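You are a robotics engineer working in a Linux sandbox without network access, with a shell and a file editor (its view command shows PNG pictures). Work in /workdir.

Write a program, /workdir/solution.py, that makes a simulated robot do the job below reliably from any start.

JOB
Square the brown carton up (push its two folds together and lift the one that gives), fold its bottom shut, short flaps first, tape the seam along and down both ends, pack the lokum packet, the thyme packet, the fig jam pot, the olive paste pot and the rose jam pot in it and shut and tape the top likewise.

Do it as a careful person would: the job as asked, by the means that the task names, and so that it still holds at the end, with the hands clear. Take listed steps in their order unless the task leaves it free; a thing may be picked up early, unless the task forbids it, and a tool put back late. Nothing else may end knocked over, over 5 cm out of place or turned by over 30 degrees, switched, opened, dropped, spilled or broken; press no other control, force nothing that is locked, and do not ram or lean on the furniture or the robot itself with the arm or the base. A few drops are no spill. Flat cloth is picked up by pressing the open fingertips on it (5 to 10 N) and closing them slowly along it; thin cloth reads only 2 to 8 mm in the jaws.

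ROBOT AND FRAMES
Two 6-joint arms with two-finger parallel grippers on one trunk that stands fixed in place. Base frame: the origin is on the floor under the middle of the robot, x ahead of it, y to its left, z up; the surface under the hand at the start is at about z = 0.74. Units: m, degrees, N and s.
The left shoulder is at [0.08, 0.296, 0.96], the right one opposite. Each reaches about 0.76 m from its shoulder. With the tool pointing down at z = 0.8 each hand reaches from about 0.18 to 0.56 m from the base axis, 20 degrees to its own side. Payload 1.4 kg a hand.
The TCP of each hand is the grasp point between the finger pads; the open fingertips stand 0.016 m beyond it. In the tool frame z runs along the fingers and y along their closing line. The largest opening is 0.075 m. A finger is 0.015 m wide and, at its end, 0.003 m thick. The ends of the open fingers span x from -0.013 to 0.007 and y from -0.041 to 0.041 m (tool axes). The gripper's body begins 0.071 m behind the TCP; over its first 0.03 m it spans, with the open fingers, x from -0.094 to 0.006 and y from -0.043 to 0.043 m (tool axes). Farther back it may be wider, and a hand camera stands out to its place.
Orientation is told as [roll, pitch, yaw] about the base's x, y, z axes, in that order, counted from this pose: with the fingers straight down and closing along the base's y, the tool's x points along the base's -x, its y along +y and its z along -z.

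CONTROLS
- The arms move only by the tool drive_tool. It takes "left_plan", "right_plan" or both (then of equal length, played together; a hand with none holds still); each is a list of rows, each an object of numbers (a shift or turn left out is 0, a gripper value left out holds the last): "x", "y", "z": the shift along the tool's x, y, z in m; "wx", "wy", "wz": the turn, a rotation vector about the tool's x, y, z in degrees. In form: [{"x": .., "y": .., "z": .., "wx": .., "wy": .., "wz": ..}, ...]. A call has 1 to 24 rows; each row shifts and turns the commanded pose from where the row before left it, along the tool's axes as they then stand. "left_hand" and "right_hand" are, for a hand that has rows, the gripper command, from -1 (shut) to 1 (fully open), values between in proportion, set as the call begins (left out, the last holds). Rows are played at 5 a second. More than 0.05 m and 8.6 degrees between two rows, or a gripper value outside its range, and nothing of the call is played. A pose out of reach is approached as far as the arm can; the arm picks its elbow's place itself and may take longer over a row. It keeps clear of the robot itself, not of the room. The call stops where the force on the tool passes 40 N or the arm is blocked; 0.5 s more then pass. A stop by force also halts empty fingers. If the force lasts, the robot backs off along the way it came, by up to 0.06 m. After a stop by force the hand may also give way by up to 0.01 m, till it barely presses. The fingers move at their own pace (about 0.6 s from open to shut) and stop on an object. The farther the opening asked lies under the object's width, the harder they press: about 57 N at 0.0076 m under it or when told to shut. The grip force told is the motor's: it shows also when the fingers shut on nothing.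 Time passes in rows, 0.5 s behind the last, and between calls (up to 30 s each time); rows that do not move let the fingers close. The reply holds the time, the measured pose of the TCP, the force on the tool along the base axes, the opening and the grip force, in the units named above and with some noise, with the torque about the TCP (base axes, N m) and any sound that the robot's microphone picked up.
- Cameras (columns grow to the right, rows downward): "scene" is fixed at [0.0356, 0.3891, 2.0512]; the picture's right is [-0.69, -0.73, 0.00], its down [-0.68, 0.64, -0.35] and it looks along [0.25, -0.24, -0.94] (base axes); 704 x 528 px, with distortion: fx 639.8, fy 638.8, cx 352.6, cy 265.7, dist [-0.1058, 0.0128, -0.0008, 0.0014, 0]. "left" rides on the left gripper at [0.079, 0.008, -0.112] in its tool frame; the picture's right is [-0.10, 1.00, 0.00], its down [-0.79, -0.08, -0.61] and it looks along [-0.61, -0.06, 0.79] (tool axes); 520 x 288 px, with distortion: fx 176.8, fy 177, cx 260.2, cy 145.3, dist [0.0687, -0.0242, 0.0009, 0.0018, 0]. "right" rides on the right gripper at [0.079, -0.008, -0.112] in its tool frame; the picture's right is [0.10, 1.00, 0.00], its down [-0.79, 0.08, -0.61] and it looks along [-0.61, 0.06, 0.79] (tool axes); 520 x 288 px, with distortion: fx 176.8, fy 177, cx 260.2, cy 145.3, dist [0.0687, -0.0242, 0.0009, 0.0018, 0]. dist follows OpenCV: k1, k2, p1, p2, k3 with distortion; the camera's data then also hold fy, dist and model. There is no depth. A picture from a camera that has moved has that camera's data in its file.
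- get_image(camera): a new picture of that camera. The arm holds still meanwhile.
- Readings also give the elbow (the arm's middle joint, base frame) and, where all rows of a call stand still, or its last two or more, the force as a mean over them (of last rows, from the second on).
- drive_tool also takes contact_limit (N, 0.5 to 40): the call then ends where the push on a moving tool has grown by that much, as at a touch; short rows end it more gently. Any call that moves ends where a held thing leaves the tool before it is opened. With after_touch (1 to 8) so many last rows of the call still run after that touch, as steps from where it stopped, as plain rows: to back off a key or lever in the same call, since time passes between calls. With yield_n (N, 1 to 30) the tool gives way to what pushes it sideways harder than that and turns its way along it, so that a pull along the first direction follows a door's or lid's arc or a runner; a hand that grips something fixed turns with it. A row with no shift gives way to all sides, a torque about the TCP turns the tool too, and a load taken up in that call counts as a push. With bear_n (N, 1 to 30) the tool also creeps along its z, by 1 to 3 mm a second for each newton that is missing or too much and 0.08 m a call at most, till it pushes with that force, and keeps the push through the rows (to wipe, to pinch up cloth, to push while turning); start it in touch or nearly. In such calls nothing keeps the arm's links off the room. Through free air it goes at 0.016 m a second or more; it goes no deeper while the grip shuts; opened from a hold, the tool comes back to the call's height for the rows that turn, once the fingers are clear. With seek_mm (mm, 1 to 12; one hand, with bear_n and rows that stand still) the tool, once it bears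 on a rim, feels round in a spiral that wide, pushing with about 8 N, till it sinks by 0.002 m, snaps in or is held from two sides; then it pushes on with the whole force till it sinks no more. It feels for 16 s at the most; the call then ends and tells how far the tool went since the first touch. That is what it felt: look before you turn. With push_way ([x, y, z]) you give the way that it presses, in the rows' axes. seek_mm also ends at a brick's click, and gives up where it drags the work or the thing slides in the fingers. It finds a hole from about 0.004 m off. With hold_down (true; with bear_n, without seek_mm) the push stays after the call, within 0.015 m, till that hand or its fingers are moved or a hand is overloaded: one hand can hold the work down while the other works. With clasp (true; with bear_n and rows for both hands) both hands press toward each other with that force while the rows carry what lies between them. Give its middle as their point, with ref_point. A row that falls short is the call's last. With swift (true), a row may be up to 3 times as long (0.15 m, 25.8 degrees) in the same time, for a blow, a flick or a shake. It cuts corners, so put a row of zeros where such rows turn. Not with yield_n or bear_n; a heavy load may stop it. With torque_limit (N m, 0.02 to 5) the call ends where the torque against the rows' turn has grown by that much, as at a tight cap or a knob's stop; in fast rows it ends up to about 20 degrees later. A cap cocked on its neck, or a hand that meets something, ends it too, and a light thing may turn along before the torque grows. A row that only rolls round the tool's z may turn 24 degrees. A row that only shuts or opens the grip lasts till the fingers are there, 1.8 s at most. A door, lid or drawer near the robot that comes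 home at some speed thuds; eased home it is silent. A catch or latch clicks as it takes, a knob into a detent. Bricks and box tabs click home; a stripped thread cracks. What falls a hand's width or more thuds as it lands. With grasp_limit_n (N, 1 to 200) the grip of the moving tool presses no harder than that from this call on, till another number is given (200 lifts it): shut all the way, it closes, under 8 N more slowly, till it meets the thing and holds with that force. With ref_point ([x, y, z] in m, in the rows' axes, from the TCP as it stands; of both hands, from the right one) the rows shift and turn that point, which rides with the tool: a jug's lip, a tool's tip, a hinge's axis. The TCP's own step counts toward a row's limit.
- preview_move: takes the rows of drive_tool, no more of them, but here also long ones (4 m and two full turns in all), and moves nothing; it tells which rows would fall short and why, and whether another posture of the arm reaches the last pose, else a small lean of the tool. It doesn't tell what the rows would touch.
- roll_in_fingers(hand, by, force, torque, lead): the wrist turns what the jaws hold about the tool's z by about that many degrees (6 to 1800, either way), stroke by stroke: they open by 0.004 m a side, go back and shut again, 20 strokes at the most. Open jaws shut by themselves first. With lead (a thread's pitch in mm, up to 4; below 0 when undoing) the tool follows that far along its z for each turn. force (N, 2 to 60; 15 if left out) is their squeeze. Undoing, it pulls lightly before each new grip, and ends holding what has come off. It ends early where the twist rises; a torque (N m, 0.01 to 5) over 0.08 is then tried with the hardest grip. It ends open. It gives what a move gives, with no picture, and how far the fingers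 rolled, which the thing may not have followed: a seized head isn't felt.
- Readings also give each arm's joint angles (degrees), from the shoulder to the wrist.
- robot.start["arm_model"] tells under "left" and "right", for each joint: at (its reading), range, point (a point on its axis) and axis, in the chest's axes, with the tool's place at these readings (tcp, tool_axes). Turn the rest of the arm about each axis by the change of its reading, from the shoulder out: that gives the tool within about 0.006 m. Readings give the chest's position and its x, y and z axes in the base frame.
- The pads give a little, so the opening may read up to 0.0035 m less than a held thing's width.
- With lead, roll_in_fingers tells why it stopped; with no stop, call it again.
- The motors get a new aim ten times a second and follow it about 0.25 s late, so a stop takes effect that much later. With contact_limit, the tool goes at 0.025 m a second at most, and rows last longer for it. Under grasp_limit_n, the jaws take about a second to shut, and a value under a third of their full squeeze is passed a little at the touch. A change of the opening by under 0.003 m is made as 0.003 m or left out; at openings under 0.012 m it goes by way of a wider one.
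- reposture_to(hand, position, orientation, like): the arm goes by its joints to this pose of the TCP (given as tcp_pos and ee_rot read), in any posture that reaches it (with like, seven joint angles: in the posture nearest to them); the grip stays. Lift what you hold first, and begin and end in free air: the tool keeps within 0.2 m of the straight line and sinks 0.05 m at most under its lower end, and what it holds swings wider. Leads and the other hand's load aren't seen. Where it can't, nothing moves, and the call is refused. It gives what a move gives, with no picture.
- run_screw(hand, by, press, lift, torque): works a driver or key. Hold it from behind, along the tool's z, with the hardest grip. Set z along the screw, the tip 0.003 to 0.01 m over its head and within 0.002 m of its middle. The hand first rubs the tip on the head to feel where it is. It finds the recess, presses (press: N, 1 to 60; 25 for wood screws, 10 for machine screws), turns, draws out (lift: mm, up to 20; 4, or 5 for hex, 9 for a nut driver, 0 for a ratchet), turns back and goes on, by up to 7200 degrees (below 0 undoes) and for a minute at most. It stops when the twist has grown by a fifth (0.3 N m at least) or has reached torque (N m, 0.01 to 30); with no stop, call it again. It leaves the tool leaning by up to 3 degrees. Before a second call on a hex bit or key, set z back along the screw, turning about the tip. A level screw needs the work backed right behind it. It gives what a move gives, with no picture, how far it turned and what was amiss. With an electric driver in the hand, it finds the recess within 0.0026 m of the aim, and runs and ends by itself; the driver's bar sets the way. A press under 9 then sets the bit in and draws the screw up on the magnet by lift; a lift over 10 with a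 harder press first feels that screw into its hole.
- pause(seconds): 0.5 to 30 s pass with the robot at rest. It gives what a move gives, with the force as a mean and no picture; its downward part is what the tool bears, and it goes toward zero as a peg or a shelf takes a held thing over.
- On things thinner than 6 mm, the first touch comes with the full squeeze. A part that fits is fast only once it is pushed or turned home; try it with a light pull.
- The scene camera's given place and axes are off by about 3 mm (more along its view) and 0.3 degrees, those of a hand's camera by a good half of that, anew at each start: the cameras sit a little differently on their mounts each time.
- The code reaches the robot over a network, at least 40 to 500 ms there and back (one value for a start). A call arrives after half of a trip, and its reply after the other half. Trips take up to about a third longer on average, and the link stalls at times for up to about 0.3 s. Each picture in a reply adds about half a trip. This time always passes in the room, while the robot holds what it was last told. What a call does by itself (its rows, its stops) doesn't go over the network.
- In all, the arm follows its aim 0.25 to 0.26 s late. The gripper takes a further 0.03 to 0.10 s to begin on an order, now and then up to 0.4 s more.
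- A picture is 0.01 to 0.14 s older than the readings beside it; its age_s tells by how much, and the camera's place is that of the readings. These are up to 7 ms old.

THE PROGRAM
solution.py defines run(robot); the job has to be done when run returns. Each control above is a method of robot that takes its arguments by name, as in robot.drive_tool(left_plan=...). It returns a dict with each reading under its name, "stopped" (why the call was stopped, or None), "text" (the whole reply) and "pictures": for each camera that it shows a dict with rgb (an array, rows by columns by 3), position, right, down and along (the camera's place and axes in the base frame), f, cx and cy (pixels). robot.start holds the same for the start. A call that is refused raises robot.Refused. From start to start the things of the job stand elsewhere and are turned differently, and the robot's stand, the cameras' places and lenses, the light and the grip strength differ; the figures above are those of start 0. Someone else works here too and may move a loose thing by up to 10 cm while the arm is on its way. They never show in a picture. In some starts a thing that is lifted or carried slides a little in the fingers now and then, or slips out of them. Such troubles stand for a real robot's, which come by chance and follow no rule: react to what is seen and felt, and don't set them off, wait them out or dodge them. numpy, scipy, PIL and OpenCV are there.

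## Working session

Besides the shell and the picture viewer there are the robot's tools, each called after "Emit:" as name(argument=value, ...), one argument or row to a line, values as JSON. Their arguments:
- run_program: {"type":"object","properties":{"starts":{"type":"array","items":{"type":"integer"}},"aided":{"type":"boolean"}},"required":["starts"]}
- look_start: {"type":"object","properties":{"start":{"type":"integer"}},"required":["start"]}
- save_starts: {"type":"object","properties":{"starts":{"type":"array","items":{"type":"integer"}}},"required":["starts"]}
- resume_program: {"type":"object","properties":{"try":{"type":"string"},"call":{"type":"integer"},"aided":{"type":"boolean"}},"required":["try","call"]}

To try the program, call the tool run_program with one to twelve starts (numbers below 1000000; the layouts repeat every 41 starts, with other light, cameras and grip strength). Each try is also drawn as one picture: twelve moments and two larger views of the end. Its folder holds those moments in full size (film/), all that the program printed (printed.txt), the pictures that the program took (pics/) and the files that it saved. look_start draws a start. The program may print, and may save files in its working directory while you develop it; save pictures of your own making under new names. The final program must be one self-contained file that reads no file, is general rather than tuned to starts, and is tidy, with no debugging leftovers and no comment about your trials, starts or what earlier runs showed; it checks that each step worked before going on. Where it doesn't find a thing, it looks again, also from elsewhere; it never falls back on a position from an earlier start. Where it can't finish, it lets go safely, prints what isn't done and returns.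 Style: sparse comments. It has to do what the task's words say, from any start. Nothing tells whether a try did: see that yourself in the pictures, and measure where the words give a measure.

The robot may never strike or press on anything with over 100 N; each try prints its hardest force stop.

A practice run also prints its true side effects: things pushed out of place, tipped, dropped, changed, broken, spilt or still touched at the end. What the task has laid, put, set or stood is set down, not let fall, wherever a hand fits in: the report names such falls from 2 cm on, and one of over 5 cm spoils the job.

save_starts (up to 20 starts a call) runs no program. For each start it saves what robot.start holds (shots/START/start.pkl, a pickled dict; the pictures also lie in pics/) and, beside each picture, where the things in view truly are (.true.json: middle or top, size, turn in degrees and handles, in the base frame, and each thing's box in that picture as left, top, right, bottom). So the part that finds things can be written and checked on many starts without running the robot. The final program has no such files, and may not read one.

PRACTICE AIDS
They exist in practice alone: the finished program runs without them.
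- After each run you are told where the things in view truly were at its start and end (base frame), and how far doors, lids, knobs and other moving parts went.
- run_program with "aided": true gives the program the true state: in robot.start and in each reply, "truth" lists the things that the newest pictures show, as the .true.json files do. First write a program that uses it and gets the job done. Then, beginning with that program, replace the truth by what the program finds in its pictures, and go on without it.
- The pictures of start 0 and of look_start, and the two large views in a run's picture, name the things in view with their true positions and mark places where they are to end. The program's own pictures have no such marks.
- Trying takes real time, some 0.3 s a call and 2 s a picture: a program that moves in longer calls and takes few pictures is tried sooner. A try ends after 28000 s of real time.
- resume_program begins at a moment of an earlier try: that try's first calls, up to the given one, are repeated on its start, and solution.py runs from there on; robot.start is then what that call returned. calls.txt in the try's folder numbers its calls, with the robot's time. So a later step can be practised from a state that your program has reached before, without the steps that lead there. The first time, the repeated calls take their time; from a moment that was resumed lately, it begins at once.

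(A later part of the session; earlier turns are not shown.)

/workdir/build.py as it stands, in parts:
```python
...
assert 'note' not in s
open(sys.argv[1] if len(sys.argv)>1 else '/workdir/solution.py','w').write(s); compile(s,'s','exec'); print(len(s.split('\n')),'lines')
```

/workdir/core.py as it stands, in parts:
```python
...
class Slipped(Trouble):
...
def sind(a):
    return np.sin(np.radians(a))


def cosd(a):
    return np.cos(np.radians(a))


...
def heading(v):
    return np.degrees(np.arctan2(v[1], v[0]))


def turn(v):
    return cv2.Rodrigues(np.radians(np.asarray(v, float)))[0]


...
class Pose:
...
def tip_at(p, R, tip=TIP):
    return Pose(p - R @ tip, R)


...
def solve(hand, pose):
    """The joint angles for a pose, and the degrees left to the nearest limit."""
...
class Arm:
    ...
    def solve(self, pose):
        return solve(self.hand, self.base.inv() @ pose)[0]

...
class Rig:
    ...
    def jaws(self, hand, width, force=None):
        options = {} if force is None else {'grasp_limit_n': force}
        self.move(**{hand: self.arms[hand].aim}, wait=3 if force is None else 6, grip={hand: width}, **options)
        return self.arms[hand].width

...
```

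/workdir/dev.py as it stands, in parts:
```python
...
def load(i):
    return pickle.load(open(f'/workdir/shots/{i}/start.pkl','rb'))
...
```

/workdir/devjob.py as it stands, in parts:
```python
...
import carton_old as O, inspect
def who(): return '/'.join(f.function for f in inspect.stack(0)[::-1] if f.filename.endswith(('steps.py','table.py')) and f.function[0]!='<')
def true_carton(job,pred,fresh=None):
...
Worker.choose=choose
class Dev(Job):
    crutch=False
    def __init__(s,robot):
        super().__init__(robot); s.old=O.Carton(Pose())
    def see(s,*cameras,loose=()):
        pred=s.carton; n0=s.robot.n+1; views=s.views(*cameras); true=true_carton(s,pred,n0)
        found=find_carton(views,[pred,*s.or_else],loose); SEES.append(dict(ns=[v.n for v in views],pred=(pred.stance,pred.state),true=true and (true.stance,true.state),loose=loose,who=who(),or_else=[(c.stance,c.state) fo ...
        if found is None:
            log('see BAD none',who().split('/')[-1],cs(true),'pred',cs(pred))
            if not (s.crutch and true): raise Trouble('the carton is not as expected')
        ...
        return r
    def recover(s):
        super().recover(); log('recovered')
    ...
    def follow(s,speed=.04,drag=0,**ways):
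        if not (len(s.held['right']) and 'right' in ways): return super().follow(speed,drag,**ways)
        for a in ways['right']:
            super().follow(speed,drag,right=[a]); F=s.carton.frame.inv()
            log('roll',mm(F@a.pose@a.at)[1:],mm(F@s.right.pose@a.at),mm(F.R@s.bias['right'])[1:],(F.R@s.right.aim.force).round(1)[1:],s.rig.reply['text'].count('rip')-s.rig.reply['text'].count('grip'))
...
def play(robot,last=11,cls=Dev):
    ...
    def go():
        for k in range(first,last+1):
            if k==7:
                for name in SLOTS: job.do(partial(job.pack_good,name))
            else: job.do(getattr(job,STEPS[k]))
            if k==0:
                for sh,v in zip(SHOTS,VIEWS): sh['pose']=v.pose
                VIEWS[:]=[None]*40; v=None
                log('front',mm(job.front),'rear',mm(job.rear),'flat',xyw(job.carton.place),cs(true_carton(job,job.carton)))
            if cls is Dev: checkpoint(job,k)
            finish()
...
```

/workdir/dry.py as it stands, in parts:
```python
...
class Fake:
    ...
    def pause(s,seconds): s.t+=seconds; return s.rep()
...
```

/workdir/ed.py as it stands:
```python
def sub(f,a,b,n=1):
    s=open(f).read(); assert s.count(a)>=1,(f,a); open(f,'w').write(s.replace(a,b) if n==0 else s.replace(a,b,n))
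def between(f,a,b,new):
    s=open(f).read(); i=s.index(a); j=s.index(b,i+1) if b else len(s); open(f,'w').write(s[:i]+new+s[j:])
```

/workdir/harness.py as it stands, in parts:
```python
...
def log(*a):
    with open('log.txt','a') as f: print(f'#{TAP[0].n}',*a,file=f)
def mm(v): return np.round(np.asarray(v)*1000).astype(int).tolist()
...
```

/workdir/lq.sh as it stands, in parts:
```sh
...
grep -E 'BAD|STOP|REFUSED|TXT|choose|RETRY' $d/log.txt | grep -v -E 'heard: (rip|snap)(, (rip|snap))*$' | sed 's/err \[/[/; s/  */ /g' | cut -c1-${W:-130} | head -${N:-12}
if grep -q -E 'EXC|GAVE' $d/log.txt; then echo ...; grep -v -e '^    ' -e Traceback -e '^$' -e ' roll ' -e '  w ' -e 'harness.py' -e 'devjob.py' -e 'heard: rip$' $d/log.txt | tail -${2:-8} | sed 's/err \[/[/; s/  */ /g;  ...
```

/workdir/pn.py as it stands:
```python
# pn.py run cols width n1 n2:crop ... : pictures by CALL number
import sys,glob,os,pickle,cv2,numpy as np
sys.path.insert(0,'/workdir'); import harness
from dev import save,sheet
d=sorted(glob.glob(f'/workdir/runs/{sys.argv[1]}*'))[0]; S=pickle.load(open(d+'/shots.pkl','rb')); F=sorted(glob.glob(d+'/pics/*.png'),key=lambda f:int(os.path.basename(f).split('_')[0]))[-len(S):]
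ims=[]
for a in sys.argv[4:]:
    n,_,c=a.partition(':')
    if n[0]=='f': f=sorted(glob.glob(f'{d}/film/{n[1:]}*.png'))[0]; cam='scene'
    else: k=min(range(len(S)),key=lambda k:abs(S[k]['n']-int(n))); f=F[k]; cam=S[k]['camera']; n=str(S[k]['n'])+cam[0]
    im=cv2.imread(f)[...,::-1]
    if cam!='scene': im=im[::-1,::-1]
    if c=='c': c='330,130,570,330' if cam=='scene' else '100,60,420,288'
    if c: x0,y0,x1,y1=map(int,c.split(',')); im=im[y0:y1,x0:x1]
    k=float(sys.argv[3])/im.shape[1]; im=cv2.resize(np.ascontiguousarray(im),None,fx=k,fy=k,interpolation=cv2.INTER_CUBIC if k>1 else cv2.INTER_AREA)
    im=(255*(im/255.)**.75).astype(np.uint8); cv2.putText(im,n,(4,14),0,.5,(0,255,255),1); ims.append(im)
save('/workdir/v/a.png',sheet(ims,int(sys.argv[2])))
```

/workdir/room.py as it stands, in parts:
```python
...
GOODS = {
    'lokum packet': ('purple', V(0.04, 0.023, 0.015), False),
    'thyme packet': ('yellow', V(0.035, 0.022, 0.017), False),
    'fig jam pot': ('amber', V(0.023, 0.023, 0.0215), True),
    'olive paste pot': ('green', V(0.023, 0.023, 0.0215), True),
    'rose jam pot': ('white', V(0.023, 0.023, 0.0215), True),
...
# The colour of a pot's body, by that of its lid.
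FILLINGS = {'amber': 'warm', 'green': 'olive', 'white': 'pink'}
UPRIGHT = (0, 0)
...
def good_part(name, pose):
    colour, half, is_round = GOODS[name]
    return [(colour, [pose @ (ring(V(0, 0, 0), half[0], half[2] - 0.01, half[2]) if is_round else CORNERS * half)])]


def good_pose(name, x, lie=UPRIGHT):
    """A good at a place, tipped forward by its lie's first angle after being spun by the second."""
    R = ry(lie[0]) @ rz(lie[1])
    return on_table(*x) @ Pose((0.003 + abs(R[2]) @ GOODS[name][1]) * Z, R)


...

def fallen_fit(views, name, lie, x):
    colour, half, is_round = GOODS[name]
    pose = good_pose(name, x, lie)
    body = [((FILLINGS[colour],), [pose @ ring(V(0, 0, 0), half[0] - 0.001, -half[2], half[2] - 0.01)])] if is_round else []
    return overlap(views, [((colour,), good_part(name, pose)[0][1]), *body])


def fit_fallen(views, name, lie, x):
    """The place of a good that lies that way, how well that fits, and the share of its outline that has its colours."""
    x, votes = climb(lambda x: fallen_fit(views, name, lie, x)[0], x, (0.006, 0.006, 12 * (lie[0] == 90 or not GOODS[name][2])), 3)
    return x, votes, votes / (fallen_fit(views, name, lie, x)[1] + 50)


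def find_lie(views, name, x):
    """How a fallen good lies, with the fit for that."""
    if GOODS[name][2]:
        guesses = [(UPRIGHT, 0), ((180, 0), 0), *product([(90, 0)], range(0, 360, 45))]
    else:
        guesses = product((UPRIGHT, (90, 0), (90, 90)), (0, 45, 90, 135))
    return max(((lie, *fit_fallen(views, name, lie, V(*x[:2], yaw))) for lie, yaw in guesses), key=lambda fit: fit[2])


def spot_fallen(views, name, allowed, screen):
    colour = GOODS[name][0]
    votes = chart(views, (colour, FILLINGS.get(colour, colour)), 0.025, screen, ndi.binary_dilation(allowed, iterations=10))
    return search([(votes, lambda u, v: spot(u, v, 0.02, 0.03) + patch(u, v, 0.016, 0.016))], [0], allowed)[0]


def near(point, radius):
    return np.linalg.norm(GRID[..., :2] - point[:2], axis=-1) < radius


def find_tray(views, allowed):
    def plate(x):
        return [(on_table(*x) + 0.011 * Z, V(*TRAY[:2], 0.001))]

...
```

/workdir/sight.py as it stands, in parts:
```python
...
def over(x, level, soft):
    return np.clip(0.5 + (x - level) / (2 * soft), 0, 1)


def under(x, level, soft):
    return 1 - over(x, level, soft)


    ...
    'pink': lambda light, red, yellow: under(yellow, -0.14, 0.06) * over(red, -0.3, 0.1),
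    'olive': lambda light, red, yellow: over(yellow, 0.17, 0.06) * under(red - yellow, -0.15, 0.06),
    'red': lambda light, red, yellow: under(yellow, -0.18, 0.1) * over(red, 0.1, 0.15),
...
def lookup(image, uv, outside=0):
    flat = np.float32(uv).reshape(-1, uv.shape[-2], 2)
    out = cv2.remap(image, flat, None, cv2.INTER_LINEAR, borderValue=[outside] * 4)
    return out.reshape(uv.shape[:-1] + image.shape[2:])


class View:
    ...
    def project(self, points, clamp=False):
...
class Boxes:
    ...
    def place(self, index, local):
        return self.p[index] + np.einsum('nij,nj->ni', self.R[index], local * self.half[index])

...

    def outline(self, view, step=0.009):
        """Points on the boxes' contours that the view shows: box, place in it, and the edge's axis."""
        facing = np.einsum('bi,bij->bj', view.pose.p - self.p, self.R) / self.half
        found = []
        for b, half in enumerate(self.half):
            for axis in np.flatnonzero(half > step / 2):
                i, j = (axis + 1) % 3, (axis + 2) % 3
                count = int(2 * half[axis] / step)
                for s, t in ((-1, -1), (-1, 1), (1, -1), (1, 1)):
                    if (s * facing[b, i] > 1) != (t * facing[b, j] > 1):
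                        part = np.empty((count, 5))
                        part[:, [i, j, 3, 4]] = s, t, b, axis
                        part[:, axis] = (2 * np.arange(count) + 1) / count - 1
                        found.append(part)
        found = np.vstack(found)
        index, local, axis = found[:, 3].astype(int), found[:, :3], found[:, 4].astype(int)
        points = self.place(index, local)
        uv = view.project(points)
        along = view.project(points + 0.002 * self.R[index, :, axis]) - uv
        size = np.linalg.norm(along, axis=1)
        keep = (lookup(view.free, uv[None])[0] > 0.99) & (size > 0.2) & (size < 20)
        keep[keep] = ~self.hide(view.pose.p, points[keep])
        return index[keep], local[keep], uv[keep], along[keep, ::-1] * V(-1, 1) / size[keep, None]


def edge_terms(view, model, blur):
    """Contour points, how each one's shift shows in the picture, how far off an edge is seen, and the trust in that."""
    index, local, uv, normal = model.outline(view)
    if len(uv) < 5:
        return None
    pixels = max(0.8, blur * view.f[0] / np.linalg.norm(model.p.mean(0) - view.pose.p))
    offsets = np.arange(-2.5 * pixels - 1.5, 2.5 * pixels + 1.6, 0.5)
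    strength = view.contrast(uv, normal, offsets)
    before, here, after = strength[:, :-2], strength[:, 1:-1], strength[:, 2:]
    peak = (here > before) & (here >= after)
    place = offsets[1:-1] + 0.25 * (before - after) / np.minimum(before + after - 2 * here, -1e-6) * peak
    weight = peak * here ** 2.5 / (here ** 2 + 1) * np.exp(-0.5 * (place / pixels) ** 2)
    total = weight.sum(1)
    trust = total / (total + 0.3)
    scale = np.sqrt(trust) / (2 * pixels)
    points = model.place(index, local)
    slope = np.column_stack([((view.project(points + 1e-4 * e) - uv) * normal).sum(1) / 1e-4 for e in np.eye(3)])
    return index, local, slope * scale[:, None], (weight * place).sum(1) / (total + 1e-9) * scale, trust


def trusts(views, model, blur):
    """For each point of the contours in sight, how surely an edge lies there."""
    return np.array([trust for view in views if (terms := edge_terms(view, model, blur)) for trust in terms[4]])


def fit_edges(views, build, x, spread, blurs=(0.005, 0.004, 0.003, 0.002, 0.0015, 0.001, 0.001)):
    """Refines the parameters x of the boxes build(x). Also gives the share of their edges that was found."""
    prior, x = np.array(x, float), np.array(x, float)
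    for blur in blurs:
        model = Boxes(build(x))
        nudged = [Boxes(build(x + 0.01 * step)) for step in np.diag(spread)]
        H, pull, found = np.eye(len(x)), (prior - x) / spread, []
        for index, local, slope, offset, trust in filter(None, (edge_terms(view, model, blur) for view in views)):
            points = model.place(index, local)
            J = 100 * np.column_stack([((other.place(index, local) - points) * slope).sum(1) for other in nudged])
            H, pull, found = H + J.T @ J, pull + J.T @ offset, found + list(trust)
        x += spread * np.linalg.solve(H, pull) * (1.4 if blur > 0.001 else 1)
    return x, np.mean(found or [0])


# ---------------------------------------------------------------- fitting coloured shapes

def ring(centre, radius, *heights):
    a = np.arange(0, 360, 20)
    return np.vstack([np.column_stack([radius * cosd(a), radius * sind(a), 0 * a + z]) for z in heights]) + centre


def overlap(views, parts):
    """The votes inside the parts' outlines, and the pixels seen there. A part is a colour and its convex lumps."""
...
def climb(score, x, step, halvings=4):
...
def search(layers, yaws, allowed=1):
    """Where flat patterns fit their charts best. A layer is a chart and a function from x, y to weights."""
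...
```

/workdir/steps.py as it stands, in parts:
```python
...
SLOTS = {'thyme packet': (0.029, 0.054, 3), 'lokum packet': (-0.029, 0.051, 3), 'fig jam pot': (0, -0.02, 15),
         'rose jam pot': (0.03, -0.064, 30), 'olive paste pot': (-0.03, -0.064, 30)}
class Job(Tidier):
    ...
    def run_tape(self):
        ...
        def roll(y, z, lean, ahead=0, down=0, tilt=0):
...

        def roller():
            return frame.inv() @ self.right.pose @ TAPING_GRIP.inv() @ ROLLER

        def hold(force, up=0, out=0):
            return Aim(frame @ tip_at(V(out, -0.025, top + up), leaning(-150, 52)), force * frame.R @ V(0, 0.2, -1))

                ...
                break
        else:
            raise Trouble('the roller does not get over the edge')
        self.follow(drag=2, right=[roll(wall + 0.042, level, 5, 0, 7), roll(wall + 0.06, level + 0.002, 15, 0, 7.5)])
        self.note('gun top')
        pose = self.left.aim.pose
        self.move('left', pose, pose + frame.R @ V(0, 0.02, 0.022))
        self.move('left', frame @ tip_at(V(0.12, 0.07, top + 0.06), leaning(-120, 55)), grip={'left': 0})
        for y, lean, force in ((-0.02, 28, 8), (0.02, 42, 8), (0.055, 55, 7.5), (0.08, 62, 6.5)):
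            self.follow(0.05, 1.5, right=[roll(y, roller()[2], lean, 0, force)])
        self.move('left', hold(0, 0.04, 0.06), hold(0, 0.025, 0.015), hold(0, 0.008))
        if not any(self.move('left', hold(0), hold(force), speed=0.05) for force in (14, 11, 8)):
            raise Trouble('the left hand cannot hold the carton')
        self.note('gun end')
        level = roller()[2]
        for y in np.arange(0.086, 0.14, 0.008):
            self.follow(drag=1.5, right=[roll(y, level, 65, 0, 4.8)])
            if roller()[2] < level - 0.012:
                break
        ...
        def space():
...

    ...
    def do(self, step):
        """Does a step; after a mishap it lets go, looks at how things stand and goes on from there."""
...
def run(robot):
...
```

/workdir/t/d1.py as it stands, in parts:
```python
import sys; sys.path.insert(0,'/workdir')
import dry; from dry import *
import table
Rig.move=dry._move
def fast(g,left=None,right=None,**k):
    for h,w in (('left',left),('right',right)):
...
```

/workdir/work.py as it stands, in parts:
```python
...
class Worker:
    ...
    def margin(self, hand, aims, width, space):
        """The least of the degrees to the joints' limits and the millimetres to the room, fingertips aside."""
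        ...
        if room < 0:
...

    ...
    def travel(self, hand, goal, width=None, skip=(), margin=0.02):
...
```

```bash
cd /workdir && cat > t/e1.py <<'E'
import sys; sys.path.insert(0,'/workdir')
from ed import *
sub('steps.py',"""        for y, lean, force in ((-0.02, 28, 8), (0.02, 42, 8), (0.055, 55, 7.5), (0.08, 62, 6.5)):
            self.follow(0.05, 1.5, right=[roll(y, roller()[2], lean, 0, force)])
""","""        for stop, force in enumerate((8, 8, 7.5, 6.5), 1):
            if not unrolls(stop, force):
                for again in (stop - 1, max(stop - 2, 0), stop - 1, stop):
                    unrolls(again, 10)
""")
sub('steps.py',"""        def hold(force, up=0, out=0):
            return Aim(frame @ tip_at(V(out, -0.025""","""        def unrolls(stop, force):
            \"\"\"Rolls on to a place on the seam. Whether tape is heard to come off the reel.\"\"\"
            y, lean = ((-0.055, 15), (-0.02, 28), (0.02, 42), (0.055, 55), (0.08, 62))[stop]
            self.follow(0.05, 1.5, right=[roll(y, roller()[2], lean, 0, force)])
            return re.search(r'heard:.*\\brip', self.rig.reply['text'])

        def hold(force, up=0, out=0):
            return Aim(frame @ tip_at(V(out, -0.025""")
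sub('devjob.py',"    def recover(s):","""    drops=()
    def take_good(s,name,*a):
        super().take_good(name,*a)
        if name[:3] not in s.drops or name in s.__dict__.setdefault('dropped',[]): return
        s.dropped.append(name); rng=np.random.default_rng(int(1e4*s.front+1e6*s.rear)+len(s.dropped)+SEED); p0=s.left.aim.pose; space=s.space('left')
        for k in range(3000):
            p=p0.p+(V(*s.pack_spot[:2],0)-p0.p)*V(1,1,0)*rng.uniform(.1,.75)+V(*rng.normal(0,.02,2),rng.uniform(0,.08))
            a=rng.uniform(0,360); goal=Pose(p,turn(rng.uniform(45,100)*V(cosd(a),sind(a),0))@p0.R)
            if s.margin('left',[goal],.075,space)>12 and p[0]>s.front+.09: break
        s.travel('left',goal); log('DROP',name,mm(p)); s.left.carries=0; s.rig.jaws('left',.075); s.robot.pause(seconds=2); s.left.carries=1
        raise Slipped('dropped on purpose')
    def recover(s):""")
sub('devjob.py',"class Dev(Job):","SEED=0\nclass Dev(Job):")
sub('devjob.py',"                for name in SLOTS: job.do(partial(job.pack_good,name))","""                for name in SLOTS:
                    try: job.do(partial(job.pack_good,name))
                    except Trouble as e:
                        if not job.drops: raise
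                        log('GAVE UP',name,e); job.places.pop(name,None); job.do(job.recover)""")
open('solution.py','w').write("import sys; sys.path.insert(0,'/workdir')\nfrom devjob import *\nDev.drops=('thy','lok','fig','ros','oli')\ndef run(robot): play(robot,7)\n")
E
cat stub.py; python t/e1.py; cat solution.py; python -c "import solution"
```

```text
import sys; sys.path.insert(0,'/workdir')
from devjob import *
def run(robot): play(robot)
import sys; sys.path.insert(0,'/workdir')
from devjob import *
Dev.drops=('thy','lok','fig','ros','oli')
def run(robot): play(robot,7)
```

Emit:
resume_program(
  try="077_start3",
  call=494,
  aided=true,
)

```text
start 3: the program ran to its end; ended at 2925 s after 1092 calls; force stops 2, the hardest at 54 N; side effects: w rose on the floor; w gifts was pushed out of place; picture: runs/078_start3/film.png
truly, at the start (base frame, m): brown carton middle [0.555, -0.207, 0.742], turned -119.0 degrees; lokum packet middle [0.678, 0.186, 0.759], turned 162.0 degrees; brown carton inside top [0.516, -0.186, 0.813], turned -119.0 degrees; thyme packet middle [0.564, 0.223, 0.761], turned 162.0 degrees; fig jam pot middle [0.683, 0.103, 0.765], turned 162.0 degrees; olive paste pot middle [0.607, 0.127, 0.765], turned 162.0 degrees; rose jam pot middle [0.531, 0.152, 0.765], turned 162.0 degrees; brown carton front bottom flap middle [0.479, -0.165, 0.742], turned to 0.0 degrees (shut 90.0, open 0.0); brown carton back bottom flap middle [0.411, -0.287, 0.751], turned to 0.0 degrees (shut 90.0, open 0.0); brown carton left bottom flap middle [0.497, -0.141, 0.748], turned to 0.0 degrees (shut 90.0, open 0.0); brown carton right bottom flap middle [0.4, -0.316, 0.744], turned to -0.0 degrees (shut 90.0, open 0.0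); brown carton back wall middle [0.486, -0.33, 0.751], turned to 178.0 degrees (shut 90.0, open 0.0); brown carton left wall middle [0.569, -0.181, 0.748], turned to 2.0 degrees (shut 90.0, open 0.0); brown carton left top flap middle [0.641, -0.221, 0.748], turned to 0.0 degrees (shut 90.0, open 0.0); brown carton front top flap middle [0.63, -0.25, 0.742], turned to 0.0 degrees (shut 90.0, open 0.0); brown carton back top flap middle [0.562, -0.372, 0.751], turned to 0.0 degrees (shut 90.0, open 0.0)
truly, at the end (base frame, m): brown carton middle [0.35, -0.245, 0.792], turned 136.0 degrees; lokum packet middle [0.338, -0.177, 0.762], turned 135.0 degrees; brown carton inside top [0.4, -0.194, 0.748], turned 136.0 degrees; thyme packet middle [0.432, 0.121, 0.757], turned -133.0 degrees; fig jam pot middle [0.465, 0.046, 0.762], turned -48.0 degrees; olive paste pot middle [0.362, 0.061, 0.761], turned 39.0 degrees; rose jam pot middle [1.703, 0.613, 0.023], turned 138.0 degrees; brown carton front top flap middle [0.35, -0.246, 0.879], turned to -1.3 degrees (shut 90.0, open 0.0); red tape gun middle [0.523, -0.567, 0.769], turned 30.0 degrees; brown carton left top flap middle [0.489, -0.277, 0.866], turned to -40.6 degrees (shut 90.0, open 0.0); brown carton left wall middle [0.471, -0.262, 0.792], turned to 87.2 degrees (shut 90.0, open 0.0); brown carton front bottom flap middle [0.375, -0.219, 0.742], turned to 90.0 degrees (shut 90.0, open 0.0); brown carton left bottom flap middle [0.444, -0.238, 0.745], turned to 89.7 degrees (shut 90.0, open 0.0)
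truly, parts that move: brown carton front bottom flap turns from 90 (shut) to 0 (open) degrees: 0 at the start, -3.6 to 90.4 on the way, 90 at the end; brown carton back bottom flap turns from 90 (shut) to 0 (open) degrees: 0 at the start, -2.9 to 90.4 on the way, 90 at the end; brown carton left bottom flap turns from 90 (shut) to 0 (open) degrees: 0 at the start, 0 to 139 on the way, 89.7 at the end; brown carton right bottom flap turns from 90 (shut) to 0 (open) degrees: -0 at the start, -0 to 137.3 on the way, 89.7 at the end; brown carton back wall turns from 90 (shut) to 0 (open) degrees: 178 at the start, 66.4 to 178 on the way, 92.8 at the end; brown carton left wall turns from 90 (shut) to 0 (open) degrees: 2 at the start, 2 to 113.6 on the way, 87.2 at the end; brown carton left top flap turns from 90 (shut) to 0 (open) degrees: 0 at the start, -72.1 to 0 on the way, -40.6 at the end; brown carton front top flap turns from 90 (shut) to 0 (open) degrees: 0 at the start, -3.6 to 4.5 on the way, -1.3 at the end
```

```bash
cd /workdir; grep -v -E '  w l|swp|see (take_flap|shift|splay)|opt take|^#[0-9]+ over|recovered' runs/078_start3/log.txt | sed 's/  */ /g; s/ packet//; s/ jam pot//; s/ paste pot//' | cut -c1-170 | head -90
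```

```text
#533 loc thyme (492 269 160.0) err (-4 2 -1.0) 
#533 choose (180, 35) [(47, 42, 8), (44, 3, 8), (42, 55, 8)] [ 3. 24. 114. 10. 80. -15.]
#536 RETRY the left hand cannot get there pack_good:642/approach:79/approach:101 s(391 -29 44.9) 93 -0,-41,1,-38 []
#555 lie thyme spot [6, -15] (0, 0) (-4 2 -21.0) 0.84 true [492, 269, 761] tilt 0 yaw 160.0 
#583 lie thyme spot [6, -15] (0, 0) (-4 2 -19.5) 0.85 true [492, 269, 761] tilt 0 yaw 160.0 
#586 RETRY 'thyme' pack_good:633/retrieve:616 s(397 -190 45.4) 93 -2,-41,1,-38 []
#605 lie thyme spot [6, -15] (0, 0) (-4 0 -21.0) 0.86 true [492, 269, 761] tilt 0 yaw 160.0 
#608 RETRY 'thyme' pack_good:633/retrieve:616 s(397 -190 45.4) 93 -2,-41,1,-38 []
#627 lie thyme spot [6, -15] (0, 0) (-4 1 -19.5) 0.85 true [492, 269, 761] tilt 0 yaw 160.0 
#630 RETRY 'thyme' pack_good:633/retrieve:616 s(397 -190 45.4) 93 -2,-41,1,-38 []
#630 GAVE UP thyme 'thyme packet'
#662 loc lokum (595 256 160.0) err (-4 2 -1.0) 
#662 opt pack_good [0, 20]
#669 DROP lokum [489, 81, 896]
#670 TXT heard: thud
#674 RETRY dropped on purpose pack_good:642/take_good:75 s(394 -31 43.9) 93 -1,-41,1,-38 [('lokum', [526, 70, 755], 168.0, 0)]
#694 lie lokum spot [20, -12] (0, 0) (-5 5 -12.0) 0.89 true [526, 70, 755] tilt 0 yaw 168.0 
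#698 loc lokum (526 70 168.0) err (-6 2 1.0) 
#698 opt pack_good [0, 20]
#707 see pack_good s(394 -31 43.9) 93 -1,-41,1,-38 err [-5, 0] [-0. -0.] 
#713 note put lokum [-26, 49, 33] 20 tip [-29, 31, 35]
#716 note left lokum [-27, 52, 22] 0 tip [1, -29, 213]
#720 loc fig j (596 173 160.0) err (-5 0 0.0) 
#720 opt pack_good [-28.26, 25.0]
#728 STOP stopped in row 7 (left hand): the held thing left the tool; the commanded pose is now the measured one
#731 RETRY what the hand held has slipped out pack_good:642/take_good:74/travel:92/move:62/move:50/move:354 s(389 -31 42.2) 93 -1,-41,1,-38 [('fig', [535, 49, 761], 158.0
#750 lie fig j spot [-5, 9] (90, 0) (-4 13 -99.0) 0.56 true [535, 49, 761] tilt 180 yaw 158.0 
#777 lie fig j spot [-9, 13] (180, 0) (-3 3 0.0) 0.41 true [535, 49, 761] tilt 180 yaw 158.0 
#779 refit (-7 -1 0.0) true [535, 49, 761] tilt 180 yaw 158.0 
#779 opt carry [0, 220, 0, 33, 0]
#779 carry fig (0, 220, 0, 33, 0) [ 0.389 0.089 30. ] 84
#799 lie fig j spot [11, 5] (90, 0) (-2 1 33.0) 0.15 true [395, 89, 763] tilt 90 yaw -60.0 
#806 lie fig j spot [-13, 25] (90, 0) (1 4 201.0) 0.22 true [395, 89, 763] tilt 90 yaw -60.0 
#813 lie fig j spot [-17, -7] (90, 0) (1 4 201.0) 0.21 true [395, 89, 763] tilt 90 yaw -60.0 
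#820 lie fig j spot [91, 161] (90, 0) (82 187 -21.0) 0.41 true [395, 89, 763] tilt 90 yaw -60.0 
#822 refit (80 190 -21.0) true [395, 89, 763] tilt 90 yaw -60.0 
#822 opt carry [0, 0, 0, 0, 15]
#822 carry fig (0, 0, 0, 0, 15) [ 0.389 0.089 30. ] 0
#836 STOP stopped in row 1 (left hand): the force on the tool passed its limit at 54 N (the readings are from after the stop); the commanded
#846 lie fig j spot [37, -9] (90, 0) (15 37 -66.0) 0.58 true [401, 79, 763] tilt 90 yaw -58.0 
#848 refit (27 35 -55.5) true [401, 79, 763] tilt 90 yaw -58.0 
#848 opt carry [0, 0, 0, 0, 0]
#848 carry fig (0, 0, 0, 0, 0) [ 0.389 0.089 30. ] 0
#873 lie fig j spot [-26, 107] (90, 0) (-30 95 318.0) 0.48 true [432, 15, 763] tilt 90 yaw -60.0 
#875 refit (-25 90 304.5) true [432, 15, 763] tilt 90 yaw -60.0 
#875 opt carry [0, 0, 0, 0, 0]
#875 carry fig (0, 0, 0, 0, 0) [ 0.389 0.089 30. ] 0
#888 RETRY what the hand held has slipped out pack_good:633/retrieve:621/carry:149/take_good:67/take_good:159/lift:102/move:62/move:50/move:368 s(392 -192 45.5) 93 -1,-41
#907 lie fig j spot [-14, 111] (90, 0) (-15 99 -67.5) 0.61 true [432, 15, 763] tilt 90 yaw -60.0 
#909 refit (-23 94 -58.5) true [432, 15, 763] tilt 90 yaw -60.0 
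#909 opt carry [0, 0, 0, 0, 0]
#909 carry fig (0, 0, 0, 0, 0) [ 0.389 0.089 30. ] 0
#920 RETRY the fig is not to be taken pack_good:633/retrieve:621/carry:149/take_good:67/take_good:158 s(392 -192 45.5) 93 -1,-41,1,-38 []
#939 lie fig j spot [-14, 119] (90, 0) (-12 103 -72.0) 0.6 true [432, 15, 763] tilt 90 yaw -60.0 
#941 refit (-17 99 -60.0) true [432, 15, 763] tilt 90 yaw -60.0 
#941 opt carry [0, 0, 0, 0, 0]
#941 carry fig (0, 0, 0, 0, 0) [ 0.389 0.089 30. ] 0
#952 RETRY the fig is not to be taken pack_good:633/retrieve:621/carry:149/take_good:67/take_good:158 s(392 -192 45.5) 93 -1,-41,1,-38 []
#971 lie fig j spot [-6, 119] (90, 0) (-9 107 -69.0) 0.58 true [432, 15, 763] tilt 90 yaw -60.0 
#973 refit (-14 104 -57.0) true [432, 15, 763] tilt 90 yaw -60.0 
#973 opt carry [0, 0, 0, 0, 0]
#973 carry fig (0, 0, 0, 0, 0) [ 0.389 0.089 30. ] 0
#987 RETRY what the hand held has slipped out pack_good:633/retrieve:621/carry:151/put_down:107/travel:92/move:62/move:50/move:368 s(392 -192 45.5) 93 -1,-41,1,-38 [('fig
#1006 lie fig j spot [-10, 119] (90, 0) (-11 107 -70.5) 0.58 true [432, 15, 763] tilt 90 yaw -60.0 
#1008 refit (-17 103 -58.5) true [432, 15, 763] tilt 90 yaw -60.0 
#1008 opt carry [0, 0, 0, 0, 0]
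#1008 carry fig (0, 0, 0, 0, 0) [ 0.389 0.089 30. ] 0
#1013 STOP stopped in row 6 (left hand): the force on the tool passed its limit at 40 N (the readings are from after the stop); the commanded
#1020 RETRY the fig is not to be taken pack_good:633/retrieve:621/carry:149/take_good:67/take_good:158 s(392 -192 45.5) 93 -1,-41,1,-38 []
#1020 GAVE UP fig the fig jam pot is not to be taken
#1052 loc rose (444 226 161.0) err (-6 2 0.0) 
#1052 opt pack_good [-85.3, 30.0]
#1059 DROP rose [462, 170, 901]
#1060 TXT heard: thud, thud
#1061 TXT heard: thud
#1064 RETRY dropped on purpose pack_good:642/take_good:75 s(391 -35 44.0) 93 -1,-41,1,-38 [('rose', [1703, 613, 23], 138.0, 90)]
#1084 lie rose spot [-1397, -327] (90, 0) (-1389 -198 123.0) 0.01 true [1703, 613, 23] tilt 90 yaw 138.0 
#1092 lie rose spot [-1397, -383] (90, 0) (-1475 -383 45.0) 0.03 true [1703, 613, 23] tilt 90 yaw 138.0 
#1099 lie rose spot [-1385, -607] (90, 0) (-1361 -644 219.0) 0.01 true [1703, 613, 23] tilt 90 yaw 138.0 
#1106 lie rose spot [-1349, -643] (90, 0) (-1364 -644 55.5) 0.0 true [1703, 613, 23] tilt 90 yaw 138.0 
#1113 lie rose spot [-973, -683] (90, 0) (-945 -707 159.0) 0.09 true [1703, 613, 23] tilt 90 yaw 138.0 
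#1116 RETRY the rose is not to be seen pack_good:633/retrieve:603/look_for:288 s(391 -35 44.1) 93 -1,-41,1,-38 []
#1135 lie rose spot [-1397, -327] (90, 0) (-1461 -367 97.5) 0.39 true [1703, 613, 23] tilt 90 yaw 138.0 
#1162 lie rose spot [-1397, -459] (90, 0) (-1413 -429 6.0) 0.2 true [1703, 613, 23] tilt 90 yaw 138.0 
#1169 lie rose spot [-1397, -427] (90, 0) (-1467 -423 81.0) 0.22 true [1703, 613, 23] tilt 90 yaw 138.0 
#1176 lie rose spot [-1313, -375] (90, 0) (-1169 -381 150.0) 0.01 true [1703, 613, 23] tilt 90 yaw 138.0 
#1183 lie rose spot [-1289, -503] (0, 0) (-1290 -503 0.0) 0.02 true [1703, 613, 23] tilt 90 yaw 138.0 
#1190 lie rose spot [-1269, -575] (90, 0) (-1260 -566 129.0) -0.23 true [1703, 613, 23] tilt 90 yaw 138.0 
#1193 RETRY the rose is not to be seen pack_good:633/retrieve:603/look_for:288 s(396 -190 45.9) 93 -1,-41,1,-38 []
#1212 lie rose spot [-1397, -419] (0, 0) (-1427 -449 0.0) 0.21 true [1703, 613, 23] tilt 90 yaw 138.0 
```

```bash
cd /workdir; python - <<'E'
import pickle
S=pickle.load(open('runs/078_start3/shots.pkl','rb'))
print([(s['n'],s['camera'][0]) for s in S if 735<s['n']<850])
E
grep -E '^#(82[2-9]|83[0-9]) ' runs/078_start3/log.txt | cut -c1-120; python pn.py 078_start3 3 520 748 750 775 777 797 799 804 806 820
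```

```text
[(739, 's'), (740, 'l'), (743, 'l'), (745, 'l'), (746, 's'), (748, 'l'), (750, 'l'), (753, 's'), (754, 'l'), (755, 'r'), (766, 's'), (767, 'l'), (770, 'l'), (772, 'l'), (773, 's'), (775, 'l'), (777, 'l'), (779, 'l'), (792, 'l'), (794, 'l'), (795, 's'), (797, 'l'), (799, 'l'), (801, 'l'), (802, 's'), (804, 'l'), (806, 'l'), (808, 'l'), (809, 's'), (811, 'l'), (813, 'l'), (815, 'l'), (816, 's'), (818, 'l'), (820, 'l'), (822, 'l'), (839, 'l'), (841, 'l'), (842, 's'), (844, 'l'), (846, 'l'), (848, 'l')]
#822 refit (80 190 -21.0) true [395, 89, 763] tilt 90 yaw -60.0 
#822 opt carry [0, 0, 0, 0, 15]
#822 carry fig jam pot (0, 0, 0, 0, 15) [ 0.389  0.089 30.   ] 0
#831   w l 0.0448 12.5 [473, 278, 824] 4
#832   w l 0.0448 12.9 [384, 81, 849] 9
#833   w l 0.0454 16.1 [396, 61, 824] 4
#834   w l 0.0493 13.7 [399, 55, 817] 2
#836   STOP stopped in row 1 (left hand): the force on the tool passed its limit at 54 N (the readings are from after th
```

View /workdir/v/a.png

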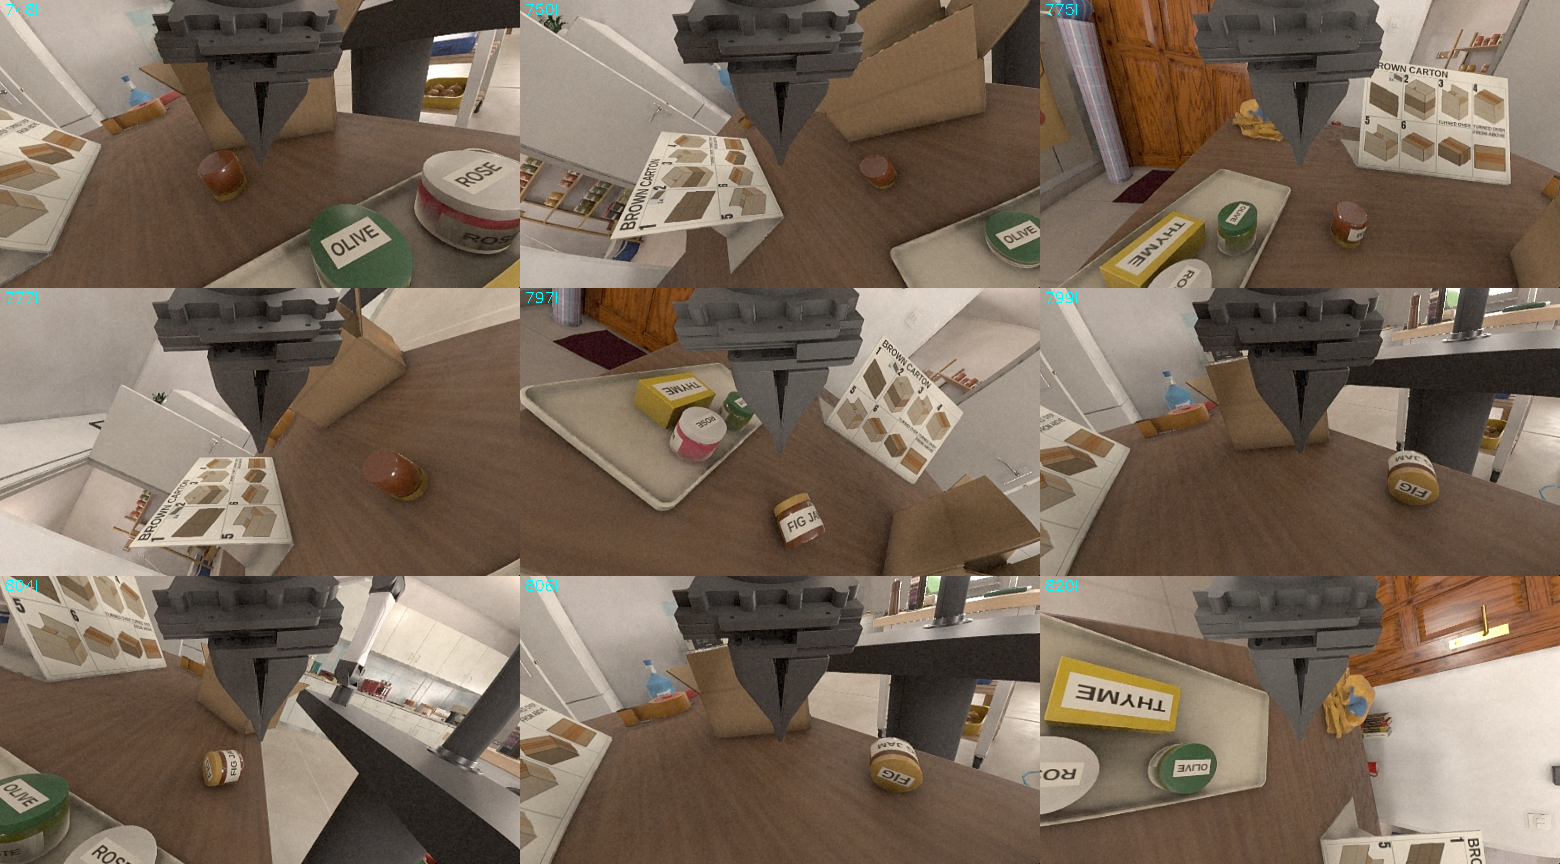

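```bash
cd /workdir && cat > t/e1.py <<'E'
import sys; sys.path.insert(0,'/workdir')
from ed import *
between('sight.py','    def outline(self, view','def edge_terms(','''    def contours(self, eye, step=0.009):
        """Points on the contours: the box, the place in it and the edge's direction in it."""
        facing = np.einsum('bi,bij->bj', eye - self.p, self.R) / self.half
        found = []
        for b, half in enumerate(self.half):
            for axis in np.flatnonzero(half > step / 2):
                i, j = (axis + 1) % 3, (axis + 2) % 3
                count = int(2 * half[axis] / step)
                for s, t in ((-1, -1), (-1, 1), (1, -1), (1, 1)):
                    if (s * facing[b, i] > 1) != (t * facing[b, j] > 1):
                        part = np.zeros((count, 7))
                        part[:, [0, 1 + i, 1 + j, 4 + axis]] = b, s, t, 1
                        part[:, 1 + axis] = (2 * np.arange(count) + 1) / count - 1
                        found.append(part)
        return np.vstack(found)

    def outline(self, view):
        """The points on the contours that the view shows, with their pixels and normals there."""
        found = self.contours(view.pose.p)
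        index, local = found[:, 0].astype(int), found[:, 1:4]
        points = self.place(index, local)
        uv = view.project(points)
        along = view.project(points + 0.002 * np.einsum('nij,nj->ni', self.R[index], found[:, 4:])) - uv
        size = np.linalg.norm(along, axis=1)
        keep = (lookup(view.free, uv[None])[0] > 0.99) & (size > 0.2) & (size < 20)
        keep[keep] = ~self.hide(view.pose.p, points[keep])
        return index[keep], local[keep], uv[keep], along[keep, ::-1] * V(-1, 1) / size[keep, None]


class Drum(Boxes):
    """The cylinder in one box."""

    def contours(self, eye):
        x, y, z = (eye - self.p[0]) @ self.R[0] / self.half[0]
        rims = [[0, cosd(a), sind(a), end, -sind(a), cosd(a), 0] for a, end in product(range(0, 360, 15), (-1, 1))
                if (x * cosd(a) + y * sind(a) > 1) != (end * z > 1)]
        sides = heading((x, y)) + V(-1, 1) * np.degrees(np.arccos(1 / np.hypot(x, y))) if np.hypot(x, y) > 1 else []
        return np.array(rims + [[0, cosd(a), sind(a), t, 0, 0, 1] for a in sides for t in np.linspace(-0.7, 0.7, 5)])

    def hide(self, eye, points):
        return np.zeros(len(points), bool)


''')
between('sight.py','def fit_edges(','# ---------------------------------------------------------------- fitting col','''def fit_edges(views, build, x, spread, blurs=(0.005, 0.004, 0.003, 0.002, 0.0015, 0.001, 0.001), shape=Boxes):
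    """Refines the parameters x of the boxes build(x)."""
    prior, x = np.array(x, float), np.array(x, float)
    for blur in blurs:
        model = shape(build(x))
        nudged = [shape(build(x + 0.01 * step)) for step in np.diag(spread)]
        H, pull = np.eye(len(x)), (prior - x) / spread
        for index, local, slope, offset, _ in filter(None, (edge_terms(view, model, blur) for view in views)):
            points = model.place(index, local)
            J = 100 * np.column_stack([((other.place(index, local) - points) * slope).sum(1) for other in nudged])
            H, pull = H + J.T @ J, pull + J.T @ offset
        x += spread * np.linalg.solve(H, pull) * (1.4 if blur > 0.001 else 1)
    return x


''')
sub('sight.py',"    'olive': lambda","    'fig': lambda light, red, yellow: over(red, 0.19, 0.08) * under(yellow, 0.09, 0.03),\n    'olive': lambda")
sub('room.py',"'amber': 'warm'","'amber': 'fig'")
between('room.py','def fallen_fit(','def spot_fallen(','''def fit_fallen(views, name, lie, x):
    """The place of a good that lies that way, how well it fits there, and how sure that is."""
    def colours(x):
        pose = good_pose(name, x, lie)
        body = [((FILLINGS[colour],), [pose @ ring(V(0, 0, 0), half[0] - 0.001, -half[2], half[2] - 0.01)])] if is_round else []
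        return overlap(views, [((colour,), good_part(name, pose)[0][1]), *body])

    def box(x):
        return [(good_pose(name, x, lie), half - V(0.0007, 0.0007, 0) * is_round)]

    colour, half, is_round = GOODS[name]
    shape, turns = Drum if is_round else Boxes, lie[0] == 90 or not is_round
    x = climb(lambda x: colours(x)[0], x, (0.006, 0.006, 12 * turns), 2)[0]
    x = fit_edges(views, box, x, V(0.005, 0.005, 10 * turns + 1e-3), (0.003, 0.002, 0.0015, 0.0015), shape)
    (votes, seen), edges = colours(x), trusts(views, shape(box(x)), 0.0015)
    return x, votes + seen * (edges - 0.5).sum() / (len(edges) + 5), (votes / (seen + 50), edges.mean())


def find_lie(views, name, x):
    """How a fallen good lies, with the fit for that."""
    if GOODS[name][2]:
        guesses = [(UPRIGHT, 0), ((180, 0), 0), *product([(90, 0)], range(0, 360, 45))]
    else:
        guesses = product((UPRIGHT, (90, 0), (90, 90)), (0, 45, 90, 135))
    return max(((lie, *fit_fallen(views, name, lie, V(*x[:2], yaw))) for lie, yaw in guesses), key=lambda fit: fit[2])


''')
E
python t/e1.py; grep -n "fit_edges" *.py | grep -v -E '^(sight|job|lab|fitflat)' | cut -c1-200
```

```text
eyes.py:133:    return fit_edges(views, lambda x: flat_carton(x).plates(), x, V(0.01, 0.01, 3))[0]
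room.py:42:    return fit_edges(views, leaflet_face, x, V(0.01, 0.02, 3))[0] if score > 0.3 else None
room.py:100:    x = fit_edges(views, box, x, V(0.005, 0.005, 10 * turns + 1e-3), (0.003, 0.002, 0.0015, 0.0015), shape)
room.py:136:    return max((fit_edges(views, plate, start, V(0.01, 0.01, 4))[0] for start in starts), key=worth)
room.py:145:    return Carton(carton.stance, fit_edges(views, lambda x: Carton(carton.stance, x).plates(), carton.state, spread, blurs)[0])
```

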